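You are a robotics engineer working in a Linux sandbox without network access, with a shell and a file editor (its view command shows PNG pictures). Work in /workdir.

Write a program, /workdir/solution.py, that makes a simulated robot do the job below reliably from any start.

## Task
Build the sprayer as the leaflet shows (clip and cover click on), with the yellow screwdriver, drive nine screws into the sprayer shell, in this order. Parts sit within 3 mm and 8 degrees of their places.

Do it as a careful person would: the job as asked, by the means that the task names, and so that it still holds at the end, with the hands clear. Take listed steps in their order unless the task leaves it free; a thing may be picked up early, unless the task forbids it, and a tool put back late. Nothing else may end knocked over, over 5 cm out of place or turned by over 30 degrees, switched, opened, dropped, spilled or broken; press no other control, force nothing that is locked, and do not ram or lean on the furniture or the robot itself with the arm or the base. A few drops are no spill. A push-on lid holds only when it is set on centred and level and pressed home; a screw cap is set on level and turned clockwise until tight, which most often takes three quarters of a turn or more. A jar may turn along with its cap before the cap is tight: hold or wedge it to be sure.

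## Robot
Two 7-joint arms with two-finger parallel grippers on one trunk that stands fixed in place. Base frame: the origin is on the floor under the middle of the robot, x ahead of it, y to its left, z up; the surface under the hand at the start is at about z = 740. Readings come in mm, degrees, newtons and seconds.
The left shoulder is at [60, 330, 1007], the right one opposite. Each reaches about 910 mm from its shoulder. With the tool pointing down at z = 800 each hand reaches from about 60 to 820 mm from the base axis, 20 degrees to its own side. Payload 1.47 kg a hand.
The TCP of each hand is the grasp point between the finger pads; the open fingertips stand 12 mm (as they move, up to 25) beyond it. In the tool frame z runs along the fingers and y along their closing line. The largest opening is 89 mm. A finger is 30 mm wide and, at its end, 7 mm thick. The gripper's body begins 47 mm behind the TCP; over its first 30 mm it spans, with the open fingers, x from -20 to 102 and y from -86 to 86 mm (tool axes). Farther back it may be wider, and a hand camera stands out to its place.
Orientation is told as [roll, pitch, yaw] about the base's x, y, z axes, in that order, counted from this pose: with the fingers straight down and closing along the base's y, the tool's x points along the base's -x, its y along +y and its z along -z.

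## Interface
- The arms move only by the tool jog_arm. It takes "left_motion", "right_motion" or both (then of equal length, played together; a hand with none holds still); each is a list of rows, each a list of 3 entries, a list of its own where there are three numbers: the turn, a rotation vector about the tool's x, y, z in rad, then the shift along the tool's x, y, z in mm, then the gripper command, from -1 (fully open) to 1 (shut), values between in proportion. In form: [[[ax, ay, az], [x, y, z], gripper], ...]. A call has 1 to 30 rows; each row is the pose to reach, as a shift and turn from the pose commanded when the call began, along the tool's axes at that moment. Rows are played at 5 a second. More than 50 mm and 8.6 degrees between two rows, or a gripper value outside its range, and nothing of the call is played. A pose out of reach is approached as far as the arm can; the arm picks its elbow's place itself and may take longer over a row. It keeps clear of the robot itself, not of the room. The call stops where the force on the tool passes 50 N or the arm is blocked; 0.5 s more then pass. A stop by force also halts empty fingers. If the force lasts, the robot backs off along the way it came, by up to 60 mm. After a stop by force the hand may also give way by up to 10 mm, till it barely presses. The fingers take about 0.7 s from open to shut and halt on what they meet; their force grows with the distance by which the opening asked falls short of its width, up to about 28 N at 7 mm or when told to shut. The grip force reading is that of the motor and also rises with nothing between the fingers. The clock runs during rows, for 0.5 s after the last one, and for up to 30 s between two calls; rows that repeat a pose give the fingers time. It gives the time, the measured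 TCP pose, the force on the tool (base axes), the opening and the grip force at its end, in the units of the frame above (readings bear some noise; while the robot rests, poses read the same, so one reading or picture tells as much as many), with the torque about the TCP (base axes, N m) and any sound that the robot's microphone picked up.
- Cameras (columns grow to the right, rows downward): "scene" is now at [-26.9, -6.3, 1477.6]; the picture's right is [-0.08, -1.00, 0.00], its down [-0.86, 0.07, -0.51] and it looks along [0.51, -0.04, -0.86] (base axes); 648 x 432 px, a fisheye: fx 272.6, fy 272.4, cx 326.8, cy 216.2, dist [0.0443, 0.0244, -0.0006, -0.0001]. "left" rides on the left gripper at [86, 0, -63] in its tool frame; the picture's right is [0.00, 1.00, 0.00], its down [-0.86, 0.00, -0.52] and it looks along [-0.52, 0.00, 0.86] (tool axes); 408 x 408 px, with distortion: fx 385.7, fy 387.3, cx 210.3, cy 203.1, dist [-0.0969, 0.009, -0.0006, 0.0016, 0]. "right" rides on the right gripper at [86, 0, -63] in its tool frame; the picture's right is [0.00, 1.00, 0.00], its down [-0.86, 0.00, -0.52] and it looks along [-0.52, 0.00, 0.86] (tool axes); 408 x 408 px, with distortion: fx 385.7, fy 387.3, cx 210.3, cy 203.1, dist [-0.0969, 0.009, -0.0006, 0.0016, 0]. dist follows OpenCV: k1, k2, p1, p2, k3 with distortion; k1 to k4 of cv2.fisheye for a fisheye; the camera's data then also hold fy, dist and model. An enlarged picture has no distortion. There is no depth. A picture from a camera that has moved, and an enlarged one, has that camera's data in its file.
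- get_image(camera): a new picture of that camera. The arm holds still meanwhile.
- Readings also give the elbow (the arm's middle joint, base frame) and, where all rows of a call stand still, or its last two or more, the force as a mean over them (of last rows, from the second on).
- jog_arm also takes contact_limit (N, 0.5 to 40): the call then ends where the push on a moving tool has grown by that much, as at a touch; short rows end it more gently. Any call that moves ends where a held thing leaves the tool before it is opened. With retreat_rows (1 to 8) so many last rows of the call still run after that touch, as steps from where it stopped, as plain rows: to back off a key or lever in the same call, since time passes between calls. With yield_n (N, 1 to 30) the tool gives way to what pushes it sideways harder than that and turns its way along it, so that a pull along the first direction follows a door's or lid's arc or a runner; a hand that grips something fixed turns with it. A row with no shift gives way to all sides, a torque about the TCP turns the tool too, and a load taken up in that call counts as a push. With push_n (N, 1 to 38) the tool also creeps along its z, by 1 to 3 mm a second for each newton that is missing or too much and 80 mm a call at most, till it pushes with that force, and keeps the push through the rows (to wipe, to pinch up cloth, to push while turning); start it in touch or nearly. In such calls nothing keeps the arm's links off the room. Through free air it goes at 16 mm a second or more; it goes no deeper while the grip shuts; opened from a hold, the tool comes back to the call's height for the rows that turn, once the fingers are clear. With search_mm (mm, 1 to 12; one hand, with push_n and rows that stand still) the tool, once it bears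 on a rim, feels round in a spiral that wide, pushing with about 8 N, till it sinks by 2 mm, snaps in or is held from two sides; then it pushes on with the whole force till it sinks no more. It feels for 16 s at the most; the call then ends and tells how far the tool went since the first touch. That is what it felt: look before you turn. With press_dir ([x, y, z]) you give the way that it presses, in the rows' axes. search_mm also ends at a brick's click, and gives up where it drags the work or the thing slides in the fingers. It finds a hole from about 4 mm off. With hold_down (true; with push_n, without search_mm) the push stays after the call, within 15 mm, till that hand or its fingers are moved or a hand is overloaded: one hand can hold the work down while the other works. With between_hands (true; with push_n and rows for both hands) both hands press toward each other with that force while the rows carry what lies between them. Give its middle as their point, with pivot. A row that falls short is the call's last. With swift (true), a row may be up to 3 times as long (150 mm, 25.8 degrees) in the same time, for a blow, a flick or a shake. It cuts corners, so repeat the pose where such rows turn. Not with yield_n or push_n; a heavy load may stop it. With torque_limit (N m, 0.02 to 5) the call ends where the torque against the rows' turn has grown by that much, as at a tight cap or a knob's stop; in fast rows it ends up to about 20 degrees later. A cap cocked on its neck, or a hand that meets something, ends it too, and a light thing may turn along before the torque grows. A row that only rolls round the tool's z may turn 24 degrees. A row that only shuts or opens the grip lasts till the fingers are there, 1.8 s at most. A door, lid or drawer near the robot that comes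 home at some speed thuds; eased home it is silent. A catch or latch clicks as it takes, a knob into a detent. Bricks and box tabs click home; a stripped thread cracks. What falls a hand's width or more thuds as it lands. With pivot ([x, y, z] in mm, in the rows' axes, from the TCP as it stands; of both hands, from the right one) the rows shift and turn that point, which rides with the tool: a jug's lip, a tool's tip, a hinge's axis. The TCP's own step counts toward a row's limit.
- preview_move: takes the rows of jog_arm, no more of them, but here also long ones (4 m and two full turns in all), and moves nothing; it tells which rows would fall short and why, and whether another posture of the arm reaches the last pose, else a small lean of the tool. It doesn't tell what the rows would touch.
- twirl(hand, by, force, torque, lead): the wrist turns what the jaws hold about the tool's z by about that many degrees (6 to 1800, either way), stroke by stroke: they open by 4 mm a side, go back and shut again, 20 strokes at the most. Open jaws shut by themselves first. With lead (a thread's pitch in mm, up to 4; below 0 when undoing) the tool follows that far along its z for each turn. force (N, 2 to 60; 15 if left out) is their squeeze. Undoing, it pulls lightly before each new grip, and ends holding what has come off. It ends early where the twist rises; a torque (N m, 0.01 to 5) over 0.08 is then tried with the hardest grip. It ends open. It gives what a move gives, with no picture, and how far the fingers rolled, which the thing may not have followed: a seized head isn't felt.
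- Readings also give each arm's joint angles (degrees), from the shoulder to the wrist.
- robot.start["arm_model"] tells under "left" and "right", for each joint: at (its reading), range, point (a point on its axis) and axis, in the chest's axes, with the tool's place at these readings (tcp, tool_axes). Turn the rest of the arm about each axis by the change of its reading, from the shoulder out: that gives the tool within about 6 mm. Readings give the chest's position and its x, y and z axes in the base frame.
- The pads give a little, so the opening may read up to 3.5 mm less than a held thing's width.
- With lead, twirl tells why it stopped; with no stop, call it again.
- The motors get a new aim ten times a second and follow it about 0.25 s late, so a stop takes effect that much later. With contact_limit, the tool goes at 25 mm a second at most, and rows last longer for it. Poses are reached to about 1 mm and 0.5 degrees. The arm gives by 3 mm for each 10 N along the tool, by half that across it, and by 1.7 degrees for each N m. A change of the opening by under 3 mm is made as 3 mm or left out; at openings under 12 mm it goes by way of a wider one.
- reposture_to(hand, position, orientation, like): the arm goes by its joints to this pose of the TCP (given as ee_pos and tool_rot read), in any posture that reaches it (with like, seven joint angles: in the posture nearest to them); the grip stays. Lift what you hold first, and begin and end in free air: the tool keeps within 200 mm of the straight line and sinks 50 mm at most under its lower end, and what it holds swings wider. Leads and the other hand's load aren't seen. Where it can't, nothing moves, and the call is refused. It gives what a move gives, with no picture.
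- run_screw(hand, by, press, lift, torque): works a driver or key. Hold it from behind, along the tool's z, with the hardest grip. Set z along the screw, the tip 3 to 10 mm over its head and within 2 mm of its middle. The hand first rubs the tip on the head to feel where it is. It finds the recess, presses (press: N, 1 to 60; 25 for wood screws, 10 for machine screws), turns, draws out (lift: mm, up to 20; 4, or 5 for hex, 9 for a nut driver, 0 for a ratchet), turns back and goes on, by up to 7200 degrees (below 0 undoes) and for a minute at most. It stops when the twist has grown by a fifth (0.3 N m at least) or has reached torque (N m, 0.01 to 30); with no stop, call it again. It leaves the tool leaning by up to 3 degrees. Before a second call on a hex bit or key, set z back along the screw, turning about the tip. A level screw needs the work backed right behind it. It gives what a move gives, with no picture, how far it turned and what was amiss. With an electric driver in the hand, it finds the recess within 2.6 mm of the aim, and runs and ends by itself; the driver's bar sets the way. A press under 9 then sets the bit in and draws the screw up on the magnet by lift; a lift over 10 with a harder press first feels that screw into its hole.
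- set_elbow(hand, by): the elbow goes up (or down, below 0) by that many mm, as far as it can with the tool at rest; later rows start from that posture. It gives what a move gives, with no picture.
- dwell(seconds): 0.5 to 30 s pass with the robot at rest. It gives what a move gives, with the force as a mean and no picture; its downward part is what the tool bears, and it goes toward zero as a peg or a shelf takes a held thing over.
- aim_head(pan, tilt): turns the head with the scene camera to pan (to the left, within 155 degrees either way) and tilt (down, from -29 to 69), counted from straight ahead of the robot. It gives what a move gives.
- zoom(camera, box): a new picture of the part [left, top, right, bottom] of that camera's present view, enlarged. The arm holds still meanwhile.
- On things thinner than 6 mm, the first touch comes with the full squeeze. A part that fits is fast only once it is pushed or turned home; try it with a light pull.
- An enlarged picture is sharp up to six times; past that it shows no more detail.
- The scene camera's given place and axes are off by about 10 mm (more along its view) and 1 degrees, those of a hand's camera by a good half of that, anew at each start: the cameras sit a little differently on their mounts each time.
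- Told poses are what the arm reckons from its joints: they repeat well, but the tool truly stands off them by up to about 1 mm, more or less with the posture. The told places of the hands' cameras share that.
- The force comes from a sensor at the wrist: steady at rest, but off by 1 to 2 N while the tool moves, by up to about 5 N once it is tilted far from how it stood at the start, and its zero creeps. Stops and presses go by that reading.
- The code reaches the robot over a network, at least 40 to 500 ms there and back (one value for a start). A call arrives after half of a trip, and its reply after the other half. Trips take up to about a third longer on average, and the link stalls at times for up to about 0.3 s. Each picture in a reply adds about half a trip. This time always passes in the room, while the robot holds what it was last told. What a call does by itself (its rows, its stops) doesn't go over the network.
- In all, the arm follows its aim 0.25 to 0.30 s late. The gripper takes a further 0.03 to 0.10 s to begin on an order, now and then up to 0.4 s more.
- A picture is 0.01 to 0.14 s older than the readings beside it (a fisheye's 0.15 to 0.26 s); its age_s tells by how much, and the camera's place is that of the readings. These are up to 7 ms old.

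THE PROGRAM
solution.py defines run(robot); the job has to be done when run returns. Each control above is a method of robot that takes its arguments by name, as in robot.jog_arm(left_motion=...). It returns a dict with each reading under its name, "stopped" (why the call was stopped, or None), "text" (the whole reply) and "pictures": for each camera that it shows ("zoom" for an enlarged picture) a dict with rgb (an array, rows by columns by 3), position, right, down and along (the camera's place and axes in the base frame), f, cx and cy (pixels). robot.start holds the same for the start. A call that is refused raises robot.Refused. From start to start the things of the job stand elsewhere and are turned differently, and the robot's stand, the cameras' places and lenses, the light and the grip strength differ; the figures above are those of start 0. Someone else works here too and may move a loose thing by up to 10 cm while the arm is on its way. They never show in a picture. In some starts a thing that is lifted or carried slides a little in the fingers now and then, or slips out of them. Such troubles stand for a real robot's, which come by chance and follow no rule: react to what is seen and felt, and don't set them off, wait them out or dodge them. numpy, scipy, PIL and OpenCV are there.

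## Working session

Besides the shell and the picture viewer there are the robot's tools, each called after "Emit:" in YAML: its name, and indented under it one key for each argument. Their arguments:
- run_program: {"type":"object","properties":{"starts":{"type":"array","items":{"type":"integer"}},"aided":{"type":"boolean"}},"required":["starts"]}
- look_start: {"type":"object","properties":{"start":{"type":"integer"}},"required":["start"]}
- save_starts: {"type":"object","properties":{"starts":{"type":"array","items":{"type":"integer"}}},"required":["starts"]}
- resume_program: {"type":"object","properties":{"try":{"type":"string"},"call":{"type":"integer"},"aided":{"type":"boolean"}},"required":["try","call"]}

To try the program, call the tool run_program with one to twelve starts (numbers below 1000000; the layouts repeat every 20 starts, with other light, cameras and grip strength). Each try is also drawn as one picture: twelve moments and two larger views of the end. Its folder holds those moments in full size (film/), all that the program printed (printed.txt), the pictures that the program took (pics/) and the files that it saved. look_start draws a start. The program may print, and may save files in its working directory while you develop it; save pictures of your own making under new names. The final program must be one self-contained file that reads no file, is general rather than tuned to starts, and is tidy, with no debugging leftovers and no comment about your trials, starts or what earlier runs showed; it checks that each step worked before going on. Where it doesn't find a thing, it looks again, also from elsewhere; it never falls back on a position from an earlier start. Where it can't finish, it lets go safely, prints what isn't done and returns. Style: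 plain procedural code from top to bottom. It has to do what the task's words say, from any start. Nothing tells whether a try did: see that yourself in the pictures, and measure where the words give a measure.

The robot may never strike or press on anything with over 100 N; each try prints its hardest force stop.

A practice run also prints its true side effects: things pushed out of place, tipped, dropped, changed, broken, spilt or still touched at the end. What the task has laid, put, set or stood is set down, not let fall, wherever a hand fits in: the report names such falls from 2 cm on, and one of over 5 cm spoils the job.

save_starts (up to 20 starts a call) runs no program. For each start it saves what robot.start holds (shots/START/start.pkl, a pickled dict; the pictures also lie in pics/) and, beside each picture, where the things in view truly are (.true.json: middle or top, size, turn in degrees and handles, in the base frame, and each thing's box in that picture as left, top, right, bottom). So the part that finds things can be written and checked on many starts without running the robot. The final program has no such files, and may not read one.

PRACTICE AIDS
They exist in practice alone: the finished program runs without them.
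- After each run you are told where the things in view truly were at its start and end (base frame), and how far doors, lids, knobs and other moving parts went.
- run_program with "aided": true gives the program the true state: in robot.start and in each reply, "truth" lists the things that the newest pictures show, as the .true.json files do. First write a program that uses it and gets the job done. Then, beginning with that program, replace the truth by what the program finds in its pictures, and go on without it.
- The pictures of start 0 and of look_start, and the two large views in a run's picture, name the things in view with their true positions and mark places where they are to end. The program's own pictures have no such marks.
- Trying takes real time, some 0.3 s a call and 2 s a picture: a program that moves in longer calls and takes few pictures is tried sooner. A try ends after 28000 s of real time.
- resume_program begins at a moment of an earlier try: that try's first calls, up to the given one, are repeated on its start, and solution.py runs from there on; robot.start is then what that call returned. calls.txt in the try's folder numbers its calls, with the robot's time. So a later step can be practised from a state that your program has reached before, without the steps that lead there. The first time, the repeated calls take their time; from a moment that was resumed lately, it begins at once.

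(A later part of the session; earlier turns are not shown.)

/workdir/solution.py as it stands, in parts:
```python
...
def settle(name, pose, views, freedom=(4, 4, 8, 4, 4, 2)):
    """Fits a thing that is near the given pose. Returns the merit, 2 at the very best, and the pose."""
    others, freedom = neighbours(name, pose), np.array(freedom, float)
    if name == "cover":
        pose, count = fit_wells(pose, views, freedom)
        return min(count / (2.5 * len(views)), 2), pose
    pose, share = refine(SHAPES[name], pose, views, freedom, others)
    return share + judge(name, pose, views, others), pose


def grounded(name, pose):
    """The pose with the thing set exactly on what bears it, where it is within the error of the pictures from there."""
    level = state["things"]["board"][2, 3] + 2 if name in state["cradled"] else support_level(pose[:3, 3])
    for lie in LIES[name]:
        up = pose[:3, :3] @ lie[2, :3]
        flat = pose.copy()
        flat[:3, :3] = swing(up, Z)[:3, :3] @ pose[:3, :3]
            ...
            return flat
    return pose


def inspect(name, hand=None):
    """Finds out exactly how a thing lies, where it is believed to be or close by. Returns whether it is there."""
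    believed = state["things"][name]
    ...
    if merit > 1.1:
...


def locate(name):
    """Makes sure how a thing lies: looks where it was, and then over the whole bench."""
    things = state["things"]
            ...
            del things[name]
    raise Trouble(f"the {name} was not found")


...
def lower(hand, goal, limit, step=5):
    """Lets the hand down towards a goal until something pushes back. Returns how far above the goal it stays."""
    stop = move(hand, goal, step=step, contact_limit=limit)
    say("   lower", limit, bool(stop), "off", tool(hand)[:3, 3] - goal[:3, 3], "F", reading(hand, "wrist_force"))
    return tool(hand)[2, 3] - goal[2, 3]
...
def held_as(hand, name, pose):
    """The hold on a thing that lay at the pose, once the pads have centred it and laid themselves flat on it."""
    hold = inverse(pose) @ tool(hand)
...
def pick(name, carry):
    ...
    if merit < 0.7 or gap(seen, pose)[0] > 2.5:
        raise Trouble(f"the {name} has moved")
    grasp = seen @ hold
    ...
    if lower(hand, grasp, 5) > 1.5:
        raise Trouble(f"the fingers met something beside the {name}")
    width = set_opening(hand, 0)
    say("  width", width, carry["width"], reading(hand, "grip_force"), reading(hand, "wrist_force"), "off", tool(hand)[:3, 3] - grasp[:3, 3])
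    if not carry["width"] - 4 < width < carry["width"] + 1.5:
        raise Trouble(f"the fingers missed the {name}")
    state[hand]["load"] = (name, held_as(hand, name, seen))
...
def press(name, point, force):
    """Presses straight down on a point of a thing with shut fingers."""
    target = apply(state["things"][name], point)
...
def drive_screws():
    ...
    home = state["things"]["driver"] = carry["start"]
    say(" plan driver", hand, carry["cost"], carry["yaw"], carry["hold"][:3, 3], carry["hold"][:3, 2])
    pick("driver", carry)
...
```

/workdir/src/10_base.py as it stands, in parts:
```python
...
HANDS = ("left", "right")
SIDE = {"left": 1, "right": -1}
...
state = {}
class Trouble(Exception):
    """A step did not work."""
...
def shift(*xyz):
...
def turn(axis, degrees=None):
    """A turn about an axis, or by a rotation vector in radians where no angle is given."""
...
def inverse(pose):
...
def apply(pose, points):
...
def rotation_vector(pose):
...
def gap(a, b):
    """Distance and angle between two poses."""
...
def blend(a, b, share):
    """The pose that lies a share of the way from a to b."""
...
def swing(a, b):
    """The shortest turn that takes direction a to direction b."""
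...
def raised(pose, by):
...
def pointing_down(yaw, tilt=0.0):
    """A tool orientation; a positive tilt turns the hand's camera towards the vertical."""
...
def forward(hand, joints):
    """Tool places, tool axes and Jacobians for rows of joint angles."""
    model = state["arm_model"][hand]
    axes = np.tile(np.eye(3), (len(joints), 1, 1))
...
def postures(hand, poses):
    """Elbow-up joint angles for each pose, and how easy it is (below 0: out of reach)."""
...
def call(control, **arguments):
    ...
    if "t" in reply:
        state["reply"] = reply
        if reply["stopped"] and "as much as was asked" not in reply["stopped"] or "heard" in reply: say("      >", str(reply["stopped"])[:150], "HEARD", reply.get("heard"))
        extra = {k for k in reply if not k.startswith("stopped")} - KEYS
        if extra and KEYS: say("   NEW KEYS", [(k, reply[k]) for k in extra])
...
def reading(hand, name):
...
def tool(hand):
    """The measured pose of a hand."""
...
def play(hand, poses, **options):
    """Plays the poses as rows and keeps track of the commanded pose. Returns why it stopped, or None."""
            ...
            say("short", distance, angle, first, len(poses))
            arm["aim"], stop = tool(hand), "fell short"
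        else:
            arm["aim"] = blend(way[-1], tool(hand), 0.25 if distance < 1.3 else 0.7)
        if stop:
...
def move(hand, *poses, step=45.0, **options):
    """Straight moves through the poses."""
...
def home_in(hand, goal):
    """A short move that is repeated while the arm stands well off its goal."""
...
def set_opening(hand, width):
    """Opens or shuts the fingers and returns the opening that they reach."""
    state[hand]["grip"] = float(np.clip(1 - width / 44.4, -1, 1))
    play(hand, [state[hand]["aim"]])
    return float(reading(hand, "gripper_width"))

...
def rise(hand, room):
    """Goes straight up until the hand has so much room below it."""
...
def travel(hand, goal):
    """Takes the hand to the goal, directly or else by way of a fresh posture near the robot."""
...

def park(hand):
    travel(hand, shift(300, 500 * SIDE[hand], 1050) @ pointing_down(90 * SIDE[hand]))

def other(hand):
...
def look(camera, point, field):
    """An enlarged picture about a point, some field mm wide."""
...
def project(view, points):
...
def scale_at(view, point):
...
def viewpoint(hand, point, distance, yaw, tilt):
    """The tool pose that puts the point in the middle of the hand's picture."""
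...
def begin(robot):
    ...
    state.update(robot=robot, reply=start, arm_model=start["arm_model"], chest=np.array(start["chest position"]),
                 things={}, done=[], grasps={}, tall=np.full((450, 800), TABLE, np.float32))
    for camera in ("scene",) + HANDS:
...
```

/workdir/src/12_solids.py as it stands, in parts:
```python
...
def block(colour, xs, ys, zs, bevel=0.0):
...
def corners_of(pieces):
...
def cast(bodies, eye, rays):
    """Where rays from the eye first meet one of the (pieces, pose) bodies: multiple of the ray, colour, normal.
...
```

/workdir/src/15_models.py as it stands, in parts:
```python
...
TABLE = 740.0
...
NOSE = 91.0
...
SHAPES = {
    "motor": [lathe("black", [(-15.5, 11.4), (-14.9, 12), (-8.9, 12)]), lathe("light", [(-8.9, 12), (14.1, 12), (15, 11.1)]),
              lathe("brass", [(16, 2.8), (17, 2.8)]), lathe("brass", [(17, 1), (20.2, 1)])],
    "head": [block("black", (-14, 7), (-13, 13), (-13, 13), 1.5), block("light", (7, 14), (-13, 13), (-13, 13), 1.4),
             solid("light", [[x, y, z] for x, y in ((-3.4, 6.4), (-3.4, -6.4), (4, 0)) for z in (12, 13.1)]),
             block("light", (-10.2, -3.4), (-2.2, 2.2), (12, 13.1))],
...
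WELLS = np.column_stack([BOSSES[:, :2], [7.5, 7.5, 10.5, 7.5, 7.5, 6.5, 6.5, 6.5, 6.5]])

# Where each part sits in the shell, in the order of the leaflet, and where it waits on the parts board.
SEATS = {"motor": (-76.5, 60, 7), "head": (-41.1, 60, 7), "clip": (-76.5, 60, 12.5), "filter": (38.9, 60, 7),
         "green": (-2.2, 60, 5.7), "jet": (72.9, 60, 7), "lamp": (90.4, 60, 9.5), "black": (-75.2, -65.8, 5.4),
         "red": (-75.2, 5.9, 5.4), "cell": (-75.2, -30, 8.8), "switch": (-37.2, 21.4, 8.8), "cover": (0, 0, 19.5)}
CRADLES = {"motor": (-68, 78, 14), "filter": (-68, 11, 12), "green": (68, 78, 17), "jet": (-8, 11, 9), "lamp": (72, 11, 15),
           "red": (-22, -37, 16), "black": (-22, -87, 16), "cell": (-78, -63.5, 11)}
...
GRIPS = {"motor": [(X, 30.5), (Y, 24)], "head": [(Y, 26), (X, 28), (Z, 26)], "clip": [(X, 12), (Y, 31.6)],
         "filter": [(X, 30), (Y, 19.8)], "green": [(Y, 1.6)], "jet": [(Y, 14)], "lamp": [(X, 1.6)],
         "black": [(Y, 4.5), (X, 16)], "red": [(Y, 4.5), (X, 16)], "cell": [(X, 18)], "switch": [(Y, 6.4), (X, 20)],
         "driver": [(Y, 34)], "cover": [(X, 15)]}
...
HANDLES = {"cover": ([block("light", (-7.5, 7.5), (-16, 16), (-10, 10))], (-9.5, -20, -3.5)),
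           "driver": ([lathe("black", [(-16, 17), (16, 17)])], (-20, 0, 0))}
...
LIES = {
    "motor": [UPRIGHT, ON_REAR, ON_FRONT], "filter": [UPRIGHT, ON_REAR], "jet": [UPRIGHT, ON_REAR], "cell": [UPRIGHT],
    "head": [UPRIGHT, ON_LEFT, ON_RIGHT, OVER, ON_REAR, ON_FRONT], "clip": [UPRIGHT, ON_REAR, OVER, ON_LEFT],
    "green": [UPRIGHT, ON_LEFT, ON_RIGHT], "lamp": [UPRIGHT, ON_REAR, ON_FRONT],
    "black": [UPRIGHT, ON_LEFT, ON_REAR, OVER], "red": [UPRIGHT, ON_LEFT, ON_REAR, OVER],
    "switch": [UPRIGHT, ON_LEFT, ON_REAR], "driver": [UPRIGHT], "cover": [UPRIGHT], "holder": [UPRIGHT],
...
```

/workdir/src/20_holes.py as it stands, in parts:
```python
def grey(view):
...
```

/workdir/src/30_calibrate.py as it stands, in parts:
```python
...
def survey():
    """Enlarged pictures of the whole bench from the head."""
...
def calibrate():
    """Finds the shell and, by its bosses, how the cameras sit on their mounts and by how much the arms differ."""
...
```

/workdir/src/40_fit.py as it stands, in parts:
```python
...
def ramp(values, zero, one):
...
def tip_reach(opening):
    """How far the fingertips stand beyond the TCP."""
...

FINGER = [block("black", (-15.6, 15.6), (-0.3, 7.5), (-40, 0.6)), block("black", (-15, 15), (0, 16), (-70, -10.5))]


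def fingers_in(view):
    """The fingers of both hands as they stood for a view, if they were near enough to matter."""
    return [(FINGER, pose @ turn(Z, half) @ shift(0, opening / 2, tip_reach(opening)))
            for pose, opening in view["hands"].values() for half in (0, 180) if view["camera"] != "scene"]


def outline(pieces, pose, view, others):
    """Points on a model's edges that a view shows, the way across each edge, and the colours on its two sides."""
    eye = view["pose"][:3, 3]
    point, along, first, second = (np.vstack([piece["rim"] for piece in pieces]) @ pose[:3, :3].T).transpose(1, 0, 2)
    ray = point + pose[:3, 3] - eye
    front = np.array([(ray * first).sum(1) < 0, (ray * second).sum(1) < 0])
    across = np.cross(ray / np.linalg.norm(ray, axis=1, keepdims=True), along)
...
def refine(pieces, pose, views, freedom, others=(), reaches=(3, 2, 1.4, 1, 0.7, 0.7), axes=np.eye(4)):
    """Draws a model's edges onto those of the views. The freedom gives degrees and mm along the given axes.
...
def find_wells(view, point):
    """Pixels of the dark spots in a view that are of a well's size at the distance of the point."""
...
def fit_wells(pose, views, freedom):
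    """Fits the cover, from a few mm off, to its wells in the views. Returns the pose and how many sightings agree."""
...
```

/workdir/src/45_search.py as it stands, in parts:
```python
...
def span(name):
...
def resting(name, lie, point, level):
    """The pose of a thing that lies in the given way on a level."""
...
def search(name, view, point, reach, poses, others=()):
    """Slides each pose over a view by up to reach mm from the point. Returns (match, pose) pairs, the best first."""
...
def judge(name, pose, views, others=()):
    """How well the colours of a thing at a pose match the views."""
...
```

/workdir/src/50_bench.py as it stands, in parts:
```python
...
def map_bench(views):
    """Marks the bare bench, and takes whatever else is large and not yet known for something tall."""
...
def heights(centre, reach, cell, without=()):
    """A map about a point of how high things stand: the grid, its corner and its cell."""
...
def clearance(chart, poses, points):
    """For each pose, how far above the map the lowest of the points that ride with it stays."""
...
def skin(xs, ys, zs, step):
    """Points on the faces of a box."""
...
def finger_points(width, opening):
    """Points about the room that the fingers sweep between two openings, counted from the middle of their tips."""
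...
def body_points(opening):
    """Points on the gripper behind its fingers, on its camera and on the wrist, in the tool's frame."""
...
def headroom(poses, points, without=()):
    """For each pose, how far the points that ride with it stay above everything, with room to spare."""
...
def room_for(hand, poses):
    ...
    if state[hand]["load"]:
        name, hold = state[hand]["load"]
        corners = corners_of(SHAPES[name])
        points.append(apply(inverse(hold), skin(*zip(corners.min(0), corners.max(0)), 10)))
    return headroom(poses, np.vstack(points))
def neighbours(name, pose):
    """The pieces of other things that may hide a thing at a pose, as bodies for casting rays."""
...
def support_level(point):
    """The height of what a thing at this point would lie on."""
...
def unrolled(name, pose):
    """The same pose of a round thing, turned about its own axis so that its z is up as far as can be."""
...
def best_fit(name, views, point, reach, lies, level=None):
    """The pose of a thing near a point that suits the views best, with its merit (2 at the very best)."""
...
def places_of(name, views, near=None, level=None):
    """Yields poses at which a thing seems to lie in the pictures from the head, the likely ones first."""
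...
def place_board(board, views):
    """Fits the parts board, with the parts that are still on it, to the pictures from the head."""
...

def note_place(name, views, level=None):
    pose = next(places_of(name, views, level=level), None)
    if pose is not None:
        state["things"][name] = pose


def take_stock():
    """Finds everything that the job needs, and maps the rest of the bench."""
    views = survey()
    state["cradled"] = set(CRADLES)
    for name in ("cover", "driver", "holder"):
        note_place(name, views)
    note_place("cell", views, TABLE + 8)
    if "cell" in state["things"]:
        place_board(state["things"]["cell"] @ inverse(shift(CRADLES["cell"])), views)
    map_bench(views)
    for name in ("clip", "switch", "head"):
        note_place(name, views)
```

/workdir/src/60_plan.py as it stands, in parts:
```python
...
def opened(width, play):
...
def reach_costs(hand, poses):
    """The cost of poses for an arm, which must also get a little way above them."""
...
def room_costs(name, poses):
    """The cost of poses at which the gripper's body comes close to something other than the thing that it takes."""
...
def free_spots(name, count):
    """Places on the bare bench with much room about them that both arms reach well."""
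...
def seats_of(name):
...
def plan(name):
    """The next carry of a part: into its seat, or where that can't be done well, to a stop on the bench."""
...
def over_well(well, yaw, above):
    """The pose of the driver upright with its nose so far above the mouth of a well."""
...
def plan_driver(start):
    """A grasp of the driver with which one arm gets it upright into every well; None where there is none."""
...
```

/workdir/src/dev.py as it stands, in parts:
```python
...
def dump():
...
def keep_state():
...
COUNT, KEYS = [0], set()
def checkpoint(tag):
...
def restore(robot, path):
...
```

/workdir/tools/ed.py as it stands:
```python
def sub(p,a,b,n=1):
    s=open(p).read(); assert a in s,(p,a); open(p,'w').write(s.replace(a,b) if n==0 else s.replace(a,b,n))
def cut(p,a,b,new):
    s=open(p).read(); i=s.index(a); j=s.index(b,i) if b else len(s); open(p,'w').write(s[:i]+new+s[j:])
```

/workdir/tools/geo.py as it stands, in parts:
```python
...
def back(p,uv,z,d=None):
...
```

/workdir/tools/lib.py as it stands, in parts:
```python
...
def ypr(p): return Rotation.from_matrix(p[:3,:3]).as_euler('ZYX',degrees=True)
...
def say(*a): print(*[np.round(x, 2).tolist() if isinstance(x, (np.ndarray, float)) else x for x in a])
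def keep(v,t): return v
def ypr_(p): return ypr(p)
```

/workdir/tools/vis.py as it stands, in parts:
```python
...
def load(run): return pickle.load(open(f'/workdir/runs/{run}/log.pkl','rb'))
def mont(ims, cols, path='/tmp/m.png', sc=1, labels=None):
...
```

```bash
cd /workdir && cat > /tmp/t4.py <<'EOF'
exec(open('/workdir/tools/lib.py').read())
fs=sorted(glob.glob('runs/013_start21/pics/*.json'))
import json
ims=[];lab=[]
for f in fs:
    n=int(f.split('/')[-1][:3])
    if n in (8,12,13): ims.append(cv2.imread(f[:-5]+'.png')[:,:,::-1]); lab.append(n)
L=load('013_start21'); st=L[-1]['state']; state.update(st)
sv=[v for v in L if v['tag']=='survey']
mont([cv2.resize(sv[2]['rgb'],None,fx=2,fy=2,interpolation=cv2.INTER_CUBIC),cv2.resize(cv2.imread('runs/013_start21/pics/013_zoom.png')[:,:,::-1],None,fx=2,fy=2,interpolation=cv2.INTER_CUBIC)],2)
print(st['things']['shell'],ypr(st['things']['shell']))
EOF
python3 /tmp/t4.py
```

```text
[[ -0.85  -0.52  -0.02 418.97]
 [  0.52  -0.85  -0.04 -39.23]
 [  0.01  -0.05   1.   772.02]
 [  0.     0.     0.     1.  ]] [148.45  -0.42  -2.75]
```

View /tmp/m.png

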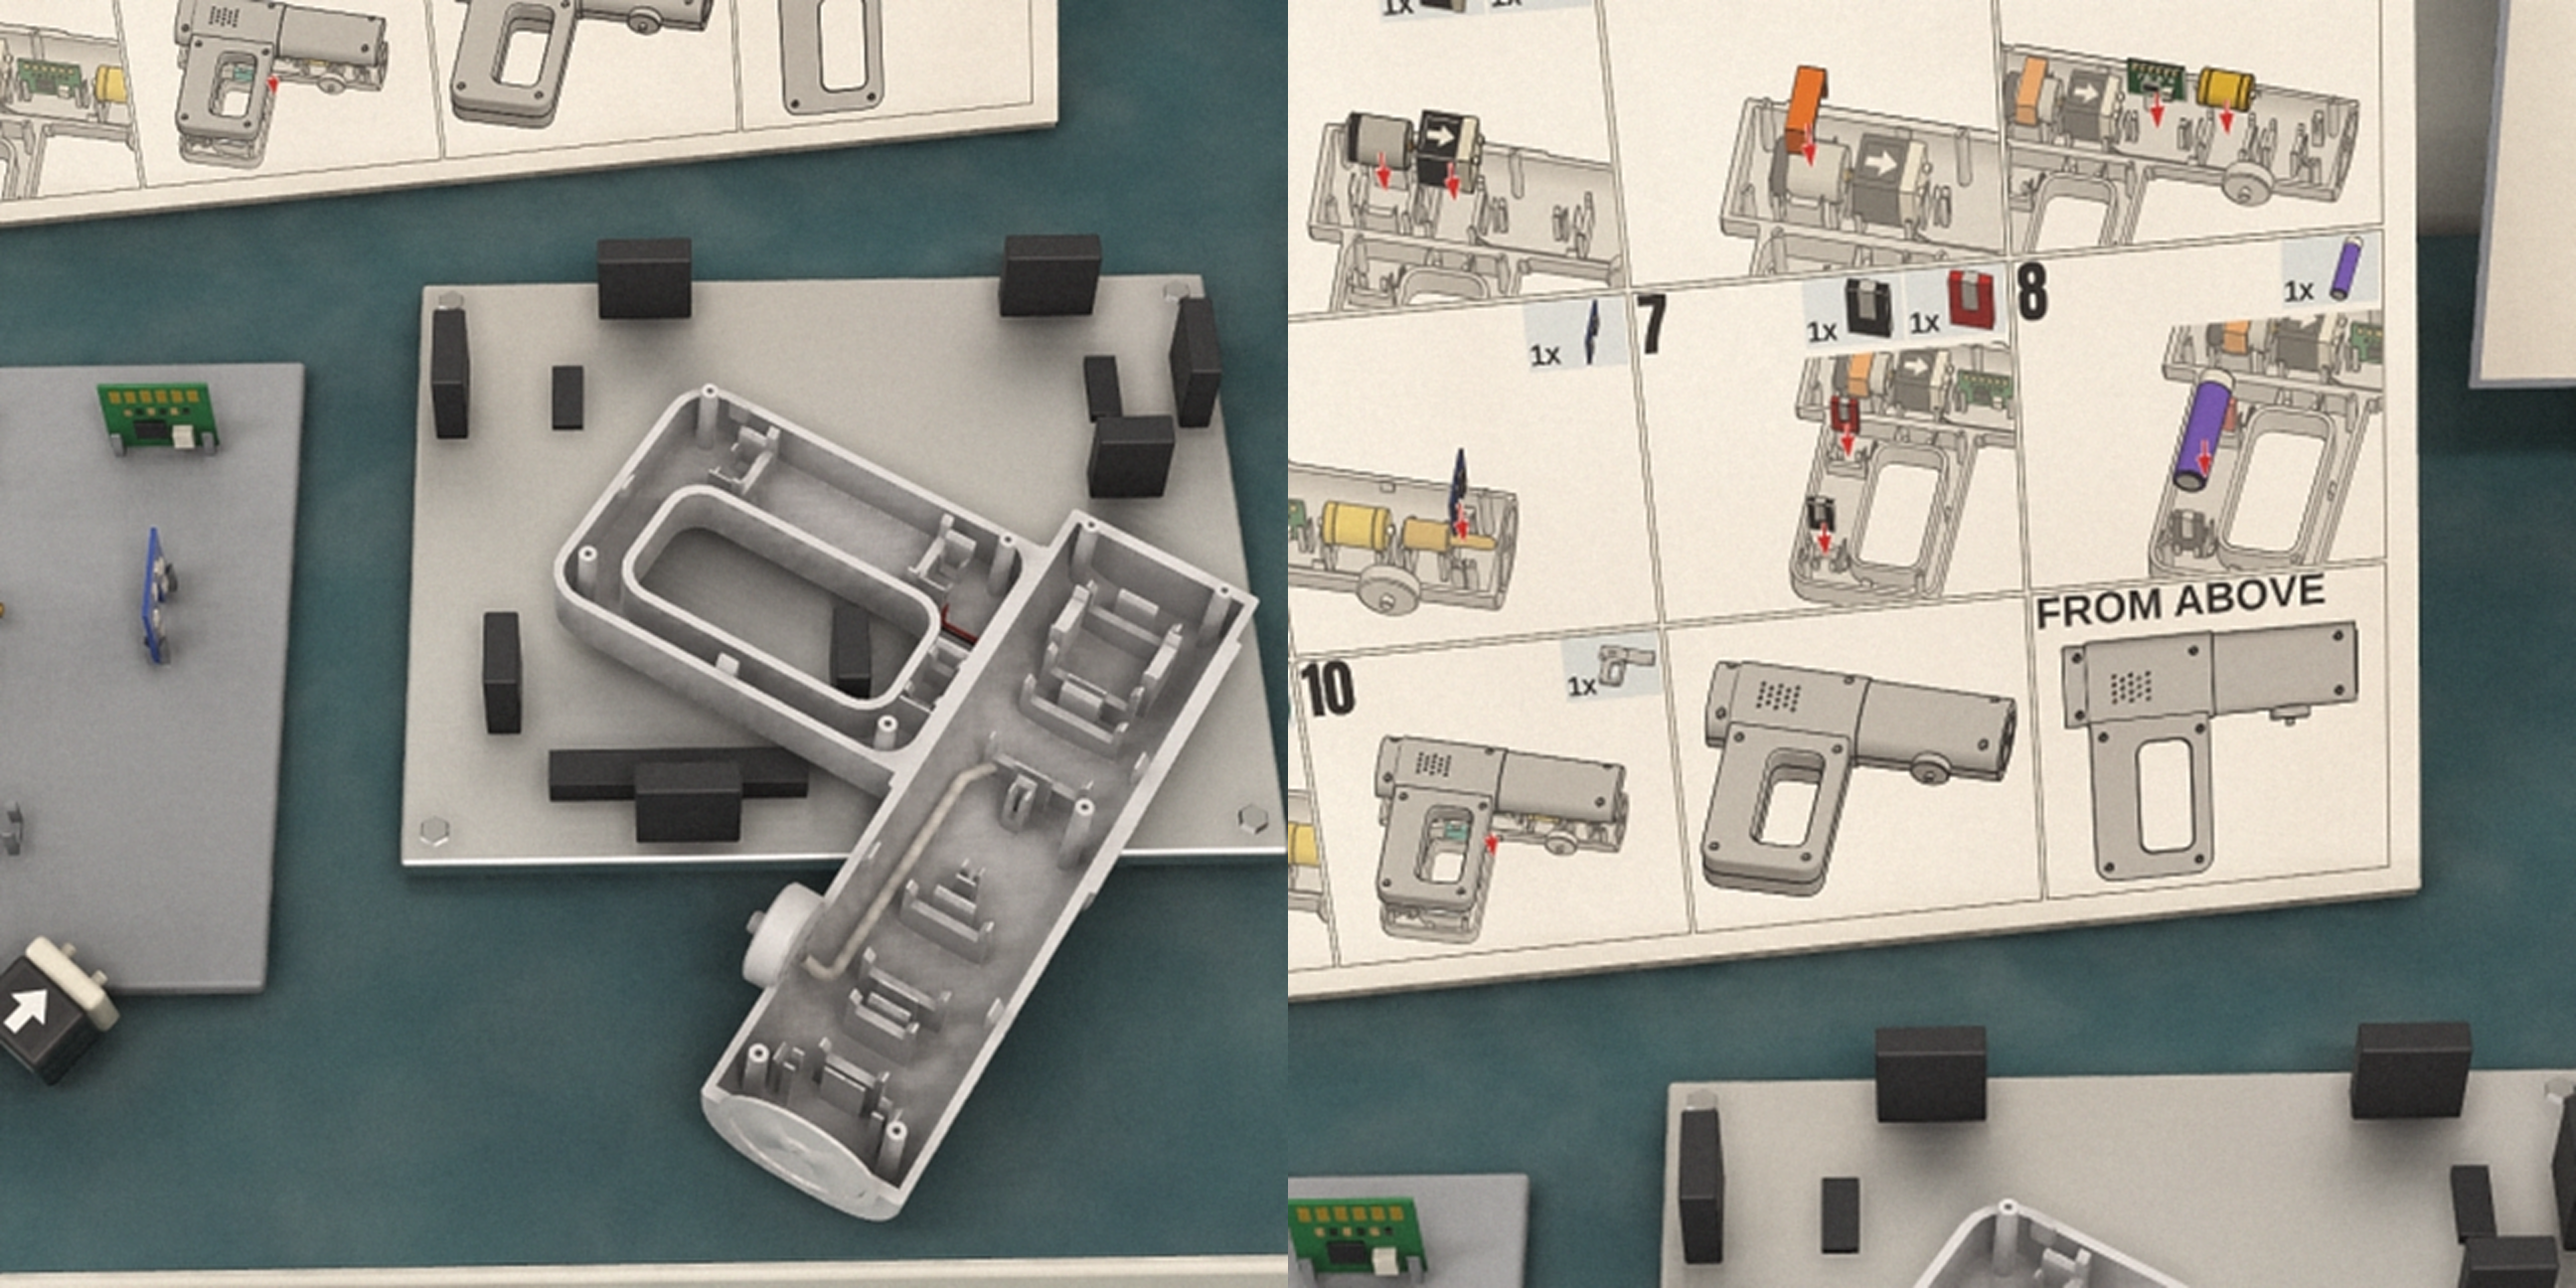

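```bash
cd /workdir
cat > src/70_steps.py <<'EOF'


# ---------------------------------------------------------------- looking closely

def close_view(hand, name, point):
    return keep(look(hand, point, span(name) * 1.25 + 24), name)


def viewpoints(hand, point, distance, tilts):
    """Tool poses from which the hand's camera looks at a point, the camera's poses, and their costs."""
    poses = np.array([viewpoint(hand, point, distance + extra, yaw, tilt)
                      for extra in (0, 90) for tilt in tilts for yaw in range(0, 360, 20)])
    ease = postures(hand, poses)[1]
    room = headroom(poses, np.vstack([body_points(89), finger_points(20, 89)[::9] + [0, 0, 25]]))
    sights = poses @ state[hand]["mount"]
    far = np.linalg.norm(sights[:, :3, 3] - point, axis=1) / distance
    return poses, sights, np.where((ease > 0.05) & (room > 10), 3 * (far - 1) + (1 - ease) ** 2, np.inf)


def best_pair(hand, poses, sights, costs):
    """Two of the viewpoints with a good angle between them and little turning of the wrist, with their cost."""
    apart = np.degrees(np.arccos(np.clip(sights[:, :3, 2] @ sights[:, :3, 2].T, -1, 1)))
    roll = postures(hand, poses)[0][:, 6]
    pairs = (costs + np.abs(roll - reading(hand, "joint angles")[6]) / 500)[:, None] + costs + np.abs(roll[:, None] - roll) / 500
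    pairs += 5 * ramp(apart, 55, 0)
    return pairs.min(), poses[list(np.unravel_index(pairs.argmin(), pairs.shape))]


def visit(point, distance, hand=None):
    """Takes a camera to two sides of a point in turn and yields its hand: the given one if it gets there well."""
    options = {}
    for each in HANDS:
        poses, sights, costs = viewpoints(each, point, distance, (31, 15, 0, -12, -24))
        options[each] = best_pair(each, poses, sights, costs + ramp(sights[:, 2, 2], -0.7, -0.5))
    hand = min(HANDS, key=lambda each: options[each][0] - 2 * (each == hand))
    if not np.isfinite(options[hand][0]):
        raise Trouble("no camera can get near the place")
    park(other(hand))
    for place in options[hand][1]:
        travel(hand, place)
        yield hand


def views_of(name, point, hand=None):
    return [close_view(each, name, point) for each in visit(point, max(200, 1.45 * span(name)), hand)]


def settle(name, pose, views, freedom=(4, 4, 8, 4, 4, 2)):
    """Fits a thing that is near the given pose. Returns the merit, 2 at the very best, and the pose."""
    others, freedom = neighbours(name, pose), np.array(freedom, float)
    if name == "cover":
        pose, count = fit_wells(pose, views, freedom)
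        return min(count / (2.5 * len(views)), 2), pose
    pose, share = refine(SHAPES[name], pose, views, freedom, others)
    return share + judge(name, pose, views, others), pose


def grounded(name, pose):
    """The pose with the thing set exactly on what bears it, where it is within the error of the pictures from there."""
    level = state["things"]["board"][2, 3] + 2 if name in state["cradled"] else support_level(pose[:3, 3])
    for lie in LIES[name]:
        up = pose[:3, :3] @ lie[2, :3]
        flat = pose.copy()
        flat[:3, :3] = swing(up, Z)[:3, :3] @ pose[:3, :3]
        flat = raised(flat, level - apply(flat, corners_of(SHAPES[name]))[:, 2].min())
        if gap(flat, pose)[0] < 2.2 and gap(flat, pose)[1] < 2.5:
            return flat
    return pose


def inspect(name):
    """Finds out exactly how a thing lies, where it is believed to be or close by. Returns whether it is there."""
    believed = state["things"][name]
    views = views_of(name, believed[:3, 3])
    tries = [settle(name, believed, views)]
    if name != "cover":
        tries.append(settle(name, search(name, views[0], believed[:3, 3], 10, [believed], neighbours(name, believed))[0][1], views))
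    if name not in state["cradled"] and name not in HANDLES:
        tries.append(best_fit(name, views, believed[:3, 3], 12, LIES[name]))
    merit, pose = max(tries, key=lambda pair: pair[0])
    say("inspect", name, views[0]["camera"], merit, pose[:3, 3], ypr_(pose), "moved", np.array(gap(believed, pose)), "ground", np.array(gap(pose, grounded(name, pose))))
    if merit > 1.1:
        state["things"][name] = grounded(name, unrolled(name, pose))
    return merit > 1.1


def locate(name):
    """Makes sure how a thing lies: looks where it was, and then over the whole bench."""
    things = state["things"]
    if name in things and inspect(name):
        return
    if name in state["cradled"]:
        before = things[name]
        take_stock()
        if gap(before, things[name])[0] > 5 and inspect(name):
            return
        state["cradled"].discard(name)
    near = things.pop(name)[:3, 3] if name in things else state["lost"].get(name)
    for _ in range(2):
        for pose in places_of(name, survey(), near):
            things[name] = pose
            if inspect(name):
                return
            del things[name]
    raise Trouble(f"the {name} was not found")


# ---------------------------------------------------------------- the load between the fingers

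def load_pose(hand):
    return tool(hand) @ inverse(state[hand]["load"]["hold"])


def check_grip(hand):
    load = state[hand]["load"]
    if reading(hand, "gripper_width") < load["width"] - min(4, 0.6 * load["width"]):
        raise Trouble(f"the {load['name']} has slipped out of the fingers")


def held_as(hand, name, pose):
    """The hold on a thing that lay at the pose, once the pads have centred it and laid themselves flat on it."""
    hold = inverse(pose) @ tool(hand)
    axis = max((axis for axis, _ in GRIPS[name]), key=lambda axis: abs(axis @ hold[:3, 1]))
    middle = np.array(HANDLES[name][1]) if name in HANDLES else np.zeros(3)
    tips = apply(hold, [0, 0, 20])
    hold = shift(tips) @ swing(hold[:3, 1], axis * np.sign(axis @ hold[:3, 1])) @ shift(-tips) @ hold
    return shift(axis * (axis @ (middle - tips))) @ hold


def glance(hand):
    """Fits the load in the hand's own camera. Returns by how many mm it has moved there since the last glance."""
    load = state[hand]["load"]
    shape, before = SHAPES[load["name"]], load.get("seen", inverse(load["hold"]))
    view = close_view(hand, load["name"], apply(tool(hand), before[:3, 3]))
    fitted, share = refine(shape, tool(hand) @ before, [view], np.array([1, 5, 1, 2, 0.5, 2]), axes=tool(hand))
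    pixels = [project(view, apply(pose, corners_of(shape))) for pose in (tool(hand) @ before, fitted)]
    moved = np.linalg.norm(pixels[1] - pixels[0], axis=1).max() / scale_at(view, fitted[:3, 3])
    say("   glance", load["name"], "moved", moved, "share", share, load.get("share"), (inverse(tool(hand)) @ fitted)[:3, 3] - before[:3, 3], "w", reading(hand, "gripper_width"))
    view["fit"], view["hold"] = fitted, load["hold"]
    lost_sight = share < load.get("share", 0.85) - 0.25
    load.update(seen=inverse(tool(hand)) @ fitted, share=share)
    return np.inf if lost_sight else moved


def arm_balls(pose, elbow):
    """Balls about a gripper, its camera and its forearm, as rows of middle and radius."""
    middles = np.vstack([apply(pose, [[0, 0, 0], [0, 0, -60], [90, 0, -80], [0, 0, -130], [0, 0, -210]]),
                         np.linspace(apply(pose, [0, 0, -290]), elbow, 5)])
    return np.column_stack([middles, [50, 75, 35, 65, 60] + [65] * 5])


def watch_views(hand, points, field):
    """Pictures of points of a hand's load from two sides, by the other hand; none where that can't get near."""
    watcher, shape, pose = other(hand), SHAPES[state[hand]["load"]["name"]], load_pose(hand)
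    poses, sights, costs = viewpoints(watcher, points.mean(0), max(230, 1.2 * field), (0, -12, -24, -36))
    corners = apply(pose, corners_of(shape))
    busy = np.vstack([arm_balls(tool(hand), reading(hand, "elbow")), np.column_stack([corners, np.full(len(corners), 15)])])
    hiders = gripper_at(tool(hand), reading(hand, "gripper_width")) + [(shape, pose)] * (state[hand]["load"]["name"] == "driver")
    elbow = np.array(state["arm_model"][watcher]["point"][0]) + state["chest"] + [60, 0, 280]
    for k in np.nonzero(np.isfinite(costs))[0]:
        balls = np.vstack([arm_balls(blend(poses[k], parking(watcher), share), elbow) for share in (0, 0.15, 0.3, 0.5)])
        apart = (np.linalg.norm(balls[:, None, :3] - busy[:, :3], axis=2) - balls[:, 3:] - busy[:, 3]).min()
        hidden = np.mean(cast(hiders, sights[k, :3, 3], points - sights[k, :3, 3])[0] < 0.985)
        costs[k] += np.inf if apart < 20 or hidden > 0.8 else ramp(apart, 70, 20) + 4 * hidden
    cost, places = best_pair(watcher, poses, sights, costs)
    say("   watch cost", cost)
    views = []
    for place in places if np.isfinite(cost) else []:
        set_opening(watcher, 89)
        travel(watcher, place)
        views.append(keep(look(watcher, points.mean(0), field), "watch " + state[hand]["load"]["name"]))
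        park(watcher)
    return views


def measure_hold(hand):
    """Lets the other hand's camera measure how the load is held. Returns whether it could."""
    load = state[hand]["load"]
    name, pose = load["name"], load_pose(hand)
    shape = SHAPES[name]
    if name == "driver":
        views = watch_views(hand, apply(pose, np.outer([NOSE, 80, 70, 60], X)), 120)
    else:
        views = watch_views(hand, apply(pose, WELLS if name == "cover" else corners_of(shape)), span(name) * 1.25 + 24)
    check_grip(hand)
    if not views:
        return False
    starts = [tool(hand) @ shift(x, 0, 15 + z) @ turn(Y, angle) @ shift(0, 0, -15) @ inverse(load["hold"]) for x, z, angle in (
        (0, 0, 0), (0, 4, 0), (4, 0, 0), (-4, 0, 0), *((0, 0, side * angle * 30 / span(name)) for angle in (12, 24) for side in (-1, 1)))]
    if name == "cover":
        fits = [fit_wells(start, views, np.full(6, 5.0)) for start in starts]
        fits = [(fitted, count / 11) for fitted, count in fits]
    else:
        fits = [refine(shape, start, views, np.array([2, 12, 2, 5, 1.5, 5]), axes=tool(hand)) for start in starts]
    fitted, share = max(fits, key=lambda pair: pair[1] - 0.005 * sum(gap(pair[0], pose)))
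    if name == "driver":
        cover, count = fit_wells(state["things"]["cover"], views, np.array([0.01, 0.01, 0.01, 1, 1, 1]))
        say("   cover by watcher", count, cover[:3, 3] - state["things"]["cover"][:3, 3])
        fitted = state["things"]["cover"] @ inverse(cover) @ fitted if count > 2 else fitted
    tip = [NOSE, 0, 0] if name == "driver" else [0, 0, 0]
    say("   watch", name, share, (apply(fitted, tip) - apply(pose, tip)) @ tool(hand)[:3, :3], np.degrees(rotation_vector(inverse(tool(hand)) @ fitted @ load["hold"])), np.array([s for _, s in fits]))
    if share > 0.6:
        load["hold"] = inverse(fitted) @ tool(hand)
    return share > 0.6


# ---------------------------------------------------------------- picking and placing

def lower(hand, goal, limit, step=5):
    """Lets the hand down towards a goal until something pushes back. Returns how far above the goal it stays."""
    stop = move(hand, goal, step=step, contact_limit=limit)
    say("   lower", limit, bool(stop), "off", tool(hand)[:3, 3] - goal[:3, 3], "F", reading(hand, "wrist_force"))
    return tool(hand)[2, 3] - goal[2, 3]


def lift(hand, by):
    if move(hand, raised(state[hand]["aim"], by), step=15) not in (None, "fell short"):
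        raise Trouble(f"the {hand} hand was stopped as it rose")


def pick(name, carry):
    hand, hold, pose = carry["hand"], carry["hold"], state["things"][name]
    park(other(hand))
    set_opening(hand, opened(carry["width"], 3.5))
    travel(hand, raised(pose @ hold, 90 if name == "cover" else 40))
    merit, seen = settle(name, pose, [close_view(hand, name, pose[:3, 3])], (0.01, 0.01, 1, 2, 2, 0.01))
    say("  hover", merit, seen[:3, 3] - pose[:3, 3], gap(seen, pose)[1])
    if merit < 0.7 or gap(seen, pose)[0] > 2.5:
        raise Trouble(f"the {name} has moved")
    home_in(hand, raised(seen @ hold, 20))
    if lower(hand, seen @ hold, 5) > 1.7:
        raise Trouble(f"the fingers met something beside the {name}")
    width = set_opening(hand, 0)
    say("  width", width, carry["width"], reading(hand, "grip_force"), reading(hand, "wrist_force"))
    if not carry["width"] - min(2.5, 0.6 * carry["width"]) < width < carry["width"] + 1.5:
        raise Trouble(f"the fingers missed the {name}")
    state[hand]["load"] = {"name": name, "hold": held_as(hand, name, seen), "width": carry["width"]}
    state[hand]["load"]["sure"] = name not in HANDLES and glance(hand) < 1.8
    del state["things"][name]
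    state["cradled"].discard(name)
    lift(hand, 25)


def release(hand):
    load = state[hand]["load"]
    state["things"][load["name"]] = load_pose(hand)
    state[hand]["load"] = None
    set_opening(hand, opened(load["width"], 2.5))
    lift(hand, 40)


def place(name, carry):
    """Sets the load down at its goal; where it lands on an edge, measures the hold and tries again."""
    hand, goal, load = carry["hand"], carry["goal"], state[carry["hand"]]["load"]
    for attempt in range(3):
        travel(hand, raised(goal @ load["hold"], 40))
        check_grip(hand)
        if attempt or name in HANDLES or glance(hand) > 0.9 or not load["sure"]:
            measure_hold(hand)
        target = raised(goal @ load["hold"], carry["drop"])
        home_in(hand, raised(target, 22))
        high = lower(hand, raised(target, -3), 7 if carry["final"] else 3) - 3
        check_grip(hand)
        say("   placed", name, high, load_pose(hand)[:3, 3] - goal[:3, 3])
        if high < (3 if name in PRESS_POINTS or not carry["final"] else 1.6) or attempt == 2 and high < 6:
            release(hand)
            state["things"][name] = goal
            return
        lift(hand, 25)
    raise Trouble(f"the {name} does not go down into its place")


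def set_aside(hand):
    """Lays the load on a free spot of the bench, in the way that its hold allows best."""
    load = state[hand]["load"]
    name, hold = load["name"], load["hold"]
    stops = [resting(name, turn(Z, yaw) @ lie, spot, TABLE) for spot in free_spots(name, 4) for lie in LIES[name] for yaw in range(0, 360, 30)]
    poses = np.array(stops) @ hold
    fingers = clearance(heights(np.array([600, 0]), 800, 3), poses, finger_points(load["width"], load["width"] + 5)[::5] + [0, 0, 25])
    costs = reach_costs(hand, poses) + room_costs(name, poses) + 3 * poses[:, 2, 2] + np.maximum(0, -fingers)
    say("  set aside", name, costs.min())
    if not np.isfinite(costs.min()):
        raise Trouble(f"there is no room to lay the {name} down")
    travel(hand, raised(poses[costs.argmin()], 25))
    lower(hand, raised(poses[costs.argmin()], -15), 3)
    release(hand)


def recover():
    """Gets both hands empty and clear after a step has gone wrong."""
    for hand in sorted(HANDS, key=lambda hand: bool(state[hand]["load"])):
        load = state[hand]["load"]
        if load:
            try:
                play(hand, [state[hand]["aim"]] * 2)
                check_grip(hand)
                rise(hand, 30)
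                set_aside(hand)
            except Trouble as trouble:
                say("  recover:", trouble)
                state["lost"][load["name"]] = load_pose(hand)[:3, 3]
                if reading(hand, "gripper_width") > 0.4 * load["width"] and state[hand]["load"]:
                    raise
                state[hand]["load"] = None
        elif state[hand]["grip"] == 1:
            set_opening(hand, opened(float(reading(hand, "gripper_width")), 2.5))
        rise(hand, 30)
        park(hand)


def press(name, point, force):
    """Presses straight down on a point of a thing with shut fingers."""
    target = apply(state["things"][name], point)
    poses = np.array([shift(target) @ turn(Z, yaw) @ shift(-12 * np.sign(tilt), 0, 0) @ pointing_down(0, tilt) @ shift(0, 0, -tip_reach(0))
                      for yaw in range(0, 360, 30) for tilt in (0,)])
    costs = np.array([reach_costs(hand, poses) + room_costs(name, poses) for hand in HANDS])
    side, k = np.unravel_index(costs.argmin(), costs.shape)
    hand = HANDS[side]
    park(other(hand))
    set_opening(hand, 0)
    travel(hand, raised(poses[k], 20))
    home_in(hand, raised(poses[k], 10))
    say("   touch", lower(hand, raised(poses[k], -5), 4) - 5)
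    say("   pressed", lower(hand, raised(poses[k], -20), force, 1) - 20)
    lift(hand, 40)


def click_on(name):
    """Presses a part until its catch is heard."""
    for force, point in zip((30, 38, 38), PRESS_POINTS[name]):
        if "snap" not in state["heard"]:
            press(name, point, force)
    if "snap" not in state["heard"]:
        raise Trouble(f"the {name} does not click")


def sits(name, views):
    """Whether the views show a part in its seat. Where they show it beside that, its pose is noted."""
    seat = min(seats_of(name), key=lambda seat: gap(seat, state["things"][name])[1])
    merit, pose = settle(name, seat, views, (4, 4, 4, 3, 3, 3))
    distance, angle = gap(seat, unrolled(name, pose))
    say(" seated", name, views[0]["camera"], merit, apply(inverse(state["things"]["shell"]), pose[:3, 3]) - SEATS[name], ypr_(inverse(seat) @ pose))
    if merit > 1 and distance < 2.5 and angle < 7:
        return True
    state["things"][name] = pose if merit > 1 else seat
    return False


def persist(step, *arguments):
    """Repeats a step until it says that it is done, getting the hands clear whenever it runs into trouble."""
    last = None
    for _ in range(8):
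        try:
            if step(*arguments):
                return
        except Trouble as trouble:
            say("TROUBLE", trouble, state["reply"]["t"])
            last = trouble
            recover()
    raise last or Trouble("it did not come out right")


def fit_part(name):
    """Takes a part one carry further. Returns whether it is then in its seat."""
    locate(name)
    carry = plan(name)
    hand = carry["hand"]
    say(" plan", name, hand, carry["final"], carry["cost"], carry["width"], carry["drop"], "hold", carry["hold"][:3, 3], carry["hold"][:3, 2],
        "tool z", (state["things"][name] @ carry["hold"])[:3, 2], "goal", carry["goal"][:3, 3])
    pick(name, carry)
    state["heard"] = ""
    place(name, carry)
    if not carry["final"] or not sits(name, views_of(name, carry["goal"][:3, 3], hand)):
        return False
    if name in PRESS_POINTS:
        click_on(name)
        return sits(name, views_of(name, carry["goal"][:3, 3], hand))
    return True


# ---------------------------------------------------------------- the screws

def has_screw(well):
    """Looks straight down a well: a screw's head shows as a disc in a dark ring, an empty well darkens to its middle."""
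    mouth = apply(state["things"]["cover"], WELLS[well])
    options = []
    for hand in HANDS:
        poses, sights, costs = viewpoints(hand, mouth, 180, (31,))
        costs += np.abs(postures(hand, poses)[0][:, 6] - reading(hand, "joint angles")[6]) / 200 + gap(tool(hand), shift(mouth))[0] / 300
        options.append((costs.min(), hand, poses[costs.argmin()]))
    _, hand, pose = min(options, key=lambda option: option[0])
    park(other(hand))
    set_opening(hand, 89)
    travel(hand, pose)
    view = keep(look(hand, mouth, 25), "well")
    view["mouth"] = mouth
    return screw_contrast(view, mouth) > 0.1


def screw_contrast(view, mouth):
    spots = find_wells(view, mouth)
    if not len(spots):
        return 0.0
    middle = spots[np.linalg.norm(spots - project(view, mouth), axis=1).argmin()]
    rows, columns = np.indices(view["rgb"].shape[:2])
    image, best = grey(view), -1.0
    for across in np.arange(-0.6, 0.61, 0.2):
        for down in np.arange(-0.6, 0.61, 0.2):
            out = np.hypot((columns - middle[0]) / scale_at(view, mouth) - across, (rows - middle[1]) / scale_at(view, mouth) - down)
            best = max(best, 1 - image[(out > 2.5) & (out < 2.75)].mean() / image[(out > 1.6) & (out < 2.1)].mean())
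    say("  screw contrast", best)
    return best


def drive_screw(hand, well, yaw):
    """Finds a well with the driver's nose and pushes until the screw is in."""
    load = state[hand]["load"]
    ring = [1.6 * np.array([np.cos(angle), np.sin(angle), 0]) for angle in np.radians([0, 180, 60, 240, 120, 300])]
    for attempt, offset in enumerate([np.zeros(3)] * 3 + ring):
        if attempt == 0 or attempt == 2:
            travel(hand, over_well(well, yaw, 15) @ load["hold"])
            check_grip(hand)
            if attempt or not load["sure"] or glance(hand) > 2:
                measure_hold(hand)
                glance(hand)
                load["sure"] = True
        mouth = shift(offset) @ over_well(well, yaw, 0) @ load["hold"]
        home_in(hand, raised(mouth, 5))
        depth = 14 - lower(hand, raised(mouth, -14), 4, 3)
        check_grip(hand)
        say("  well", well, attempt, "depth", depth)
        if depth > 5.5:
            play(hand, [state[hand]["aim"]] * 9, push_n=12, press_dir=(-tool(hand)[2, :3]).tolist())
            say("  pushed", tool(hand)[:3, 3] - mouth[:3, 3], reading(hand, "wrist_force"))
            lift(hand, 32)
            load["hold"] = inverse(over_well(well, yaw, 0)) @ mouth
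            return
        lift(hand, 7)
    raise Trouble("the driver does not find its way into a well")


def drive_screws():
    """Drives the screws that are still missing and lays the driver back. Returns whether all nine are in."""
    locate("driver")
    carry = plan_driver(state["things"]["driver"])
    if carry is None:
        raise Trouble("there is no way to grasp the driver")
    hand = carry["hand"]
    state["things"]["driver"] = carry["start"]
    state.setdefault("home", carry["start"])
    say(" plan driver", hand, carry["cost"], carry["yaw"], carry["hold"][:3, 3], carry["hold"][:3, 2])
    pick("driver", carry)
    while state["open wells"]:
        drive_screw(hand, state["open wells"][0], carry["yaw"])
        state["open wells"].pop(0)
    lift(hand, 20)
    place("driver", dict(carry, goal=state["home"]))
    state["open wells"] = [well for well in WELL_ORDER if not has_screw(well)]
    return not state["open wells"]
EOF
cat > /tmp/e5.py <<'EOF'
exec(open('/workdir/tools/ed.py').read())
p='src/10_base.py'
sub(p,'''def park(hand):
    travel(hand, shift(300, 500 * SIDE[hand], 1050) @ pointing_down(90 * SIDE[hand]))''','''def parking(hand):
    return shift(300, 500 * SIDE[hand], 1050) @ pointing_down(90 * SIDE[hand])


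def park(hand):
    travel(hand, parking(hand))''')
sub(p,'''        state["reply"] = reply
''','''        state["reply"] = reply
        state["heard"] += str(reply.get("heard", ""))
''')
sub(p,'''things={}, done=[], grasps={},''','''things={}, done=[], grasps={}, lost={}, heard="", cradled=set(CRADLES),
                ''')
sub(p,'''0.25 if distance < 1.3 else 0.7)''','''np.interp(distance, [1, 2.5], [0.25, 0.9]))''')
sub(p,'''    state[hand]["grip"] = float(np.clip(1 - width / 44.4, -1, 1))
    play(hand, [state[hand]["aim"]])
''','''    grip = float(np.clip(1 - width / 44.4, -1, 1))
    if grip != state[hand]["grip"]:
        state[hand]["grip"] = grip
        play(hand, [state[hand]["aim"]])
''')
sub(p,'''        extra = {k for k in reply if not k.startswith("stopped")} - KEYS''','''        extra = {k for k in reply if not k.startswith("stopped") and "mean force" not in k and "joints allow" not in k and k != "heard"} - KEYS''')
p='src/40_fit.py'
cut(p,'FINGER = [','def outline','''FINGER = [block("black", (-15.6, 15.6), (-0.3, 7.5), (-40, 0.6)), block("black", (-15, 15), (0, 16), (-70, -10.5))]
PALM = [block("light", (-22, 34), (-54, 54), (-185, -44))]


def gripper_at(pose, opening):
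    """A gripper as bodies for casting rays."""
    return [(PALM, pose)] + [(FINGER, pose @ turn(Z, half) @ shift(0, opening / 2, tip_reach(opening))) for half in (0, 180)]


def fingers_in(view):
    """The grippers as they stood for a view, if they were near enough to matter."""
    return [body for pose, opening in view["hands"].values() if view["camera"] != "scene" for body in gripper_at(pose, opening)]


''')
p='src/50_bench.py'
sub(p,'''        name, hold = state[hand]["load"]
        corners = corners_of(SHAPES[name])
        points.append(apply(inverse(hold), skin(''','''        corners = corners_of(SHAPES[state[hand]["load"]["name"]])
        points.append(apply(inverse(state[hand]["load"]["hold"]), skin(''')
cut(p,'def note_place',None,'''def note_place(name, views, level=None):
    near = state["things"].pop(name)[:3, 3] if name in state["things"] else None
    pose = next(places_of(name, views, near, level), None)
    if pose is not None:
        state["things"][name] = pose


def take_stock():
    """Finds everything that the job still needs, and maps the rest of the bench."""
    views = survey()
    for name in ("cover", "driver", "holder"):
        if name not in state["done"]:
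            note_place(name, views)
    if "cell" in state["cradled"]:
        note_place("cell", views, TABLE + 8)
        if "cell" in state["things"]:
            place_board(state["things"]["cell"] @ inverse(shift(CRADLES["cell"])), views)
    map_bench(views)
    for name in ("clip", "switch", "head"):
        if name not in state["done"]:
            note_place(name, views)
''')
p='src/15_models.py'
sub(p,'''# Where each part sits''','''WELL_ORDER = [7, 8, 6, 5, 1, 0, 2, 3, 4]
PRESS_POINTS = {"clip": [(0, 0, 8.5)] * 3, "cover": [(-20, 60, 13.5), (-40, 24, 6.5), (20, 60, 10.5)]}

# Where each part sits''')
EOF
python3 /tmp/e5.py
cat > /tmp/main.py <<'EOF'
def run(robot):
    try:
        begin(robot)
        calibrate()
        take_stock()
        for name in SEATS:
            checkpoint(name)
            say("=====", name, state["reply"]["t"], time.process_time())
            persist(fit_part, name)
            state["done"].append(name)
        checkpoint("screws")
        state["open wells"] = list(WELL_ORDER)
        persist(drive_screws)
        for h in HANDS: park(h)
        say("DONE", state["reply"]["t"], time.process_time())
    except Trouble as trouble:
        import traceback
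        say("FAILED", trouble, traceback.format_exc())
    finally:
        keep_state(); dump()
EOF
tools/build.sh
cat > /tmp/t4.py <<'EOF'
exec(open('/workdir/tools/lib.py').read())
L=load('020_start0'); state.update(L[-1]['state'])
for k,v in enumerate([v for v in L if v['tag']=='well']): screw_contrast(v,apply(state['things']['cover'],WELLS[k]))
EOF
python3 /tmp/t4.py
```

```text
built
  screw contrast 0.42082435
  screw contrast 0.4252606
  screw contrast 0.5328376
  screw contrast 0.53690535
  screw contrast 0.02165544
  screw contrast 0.4553578
  screw contrast 0.47573668
  screw contrast 0.4314332
  screw contrast 0.42704213
```

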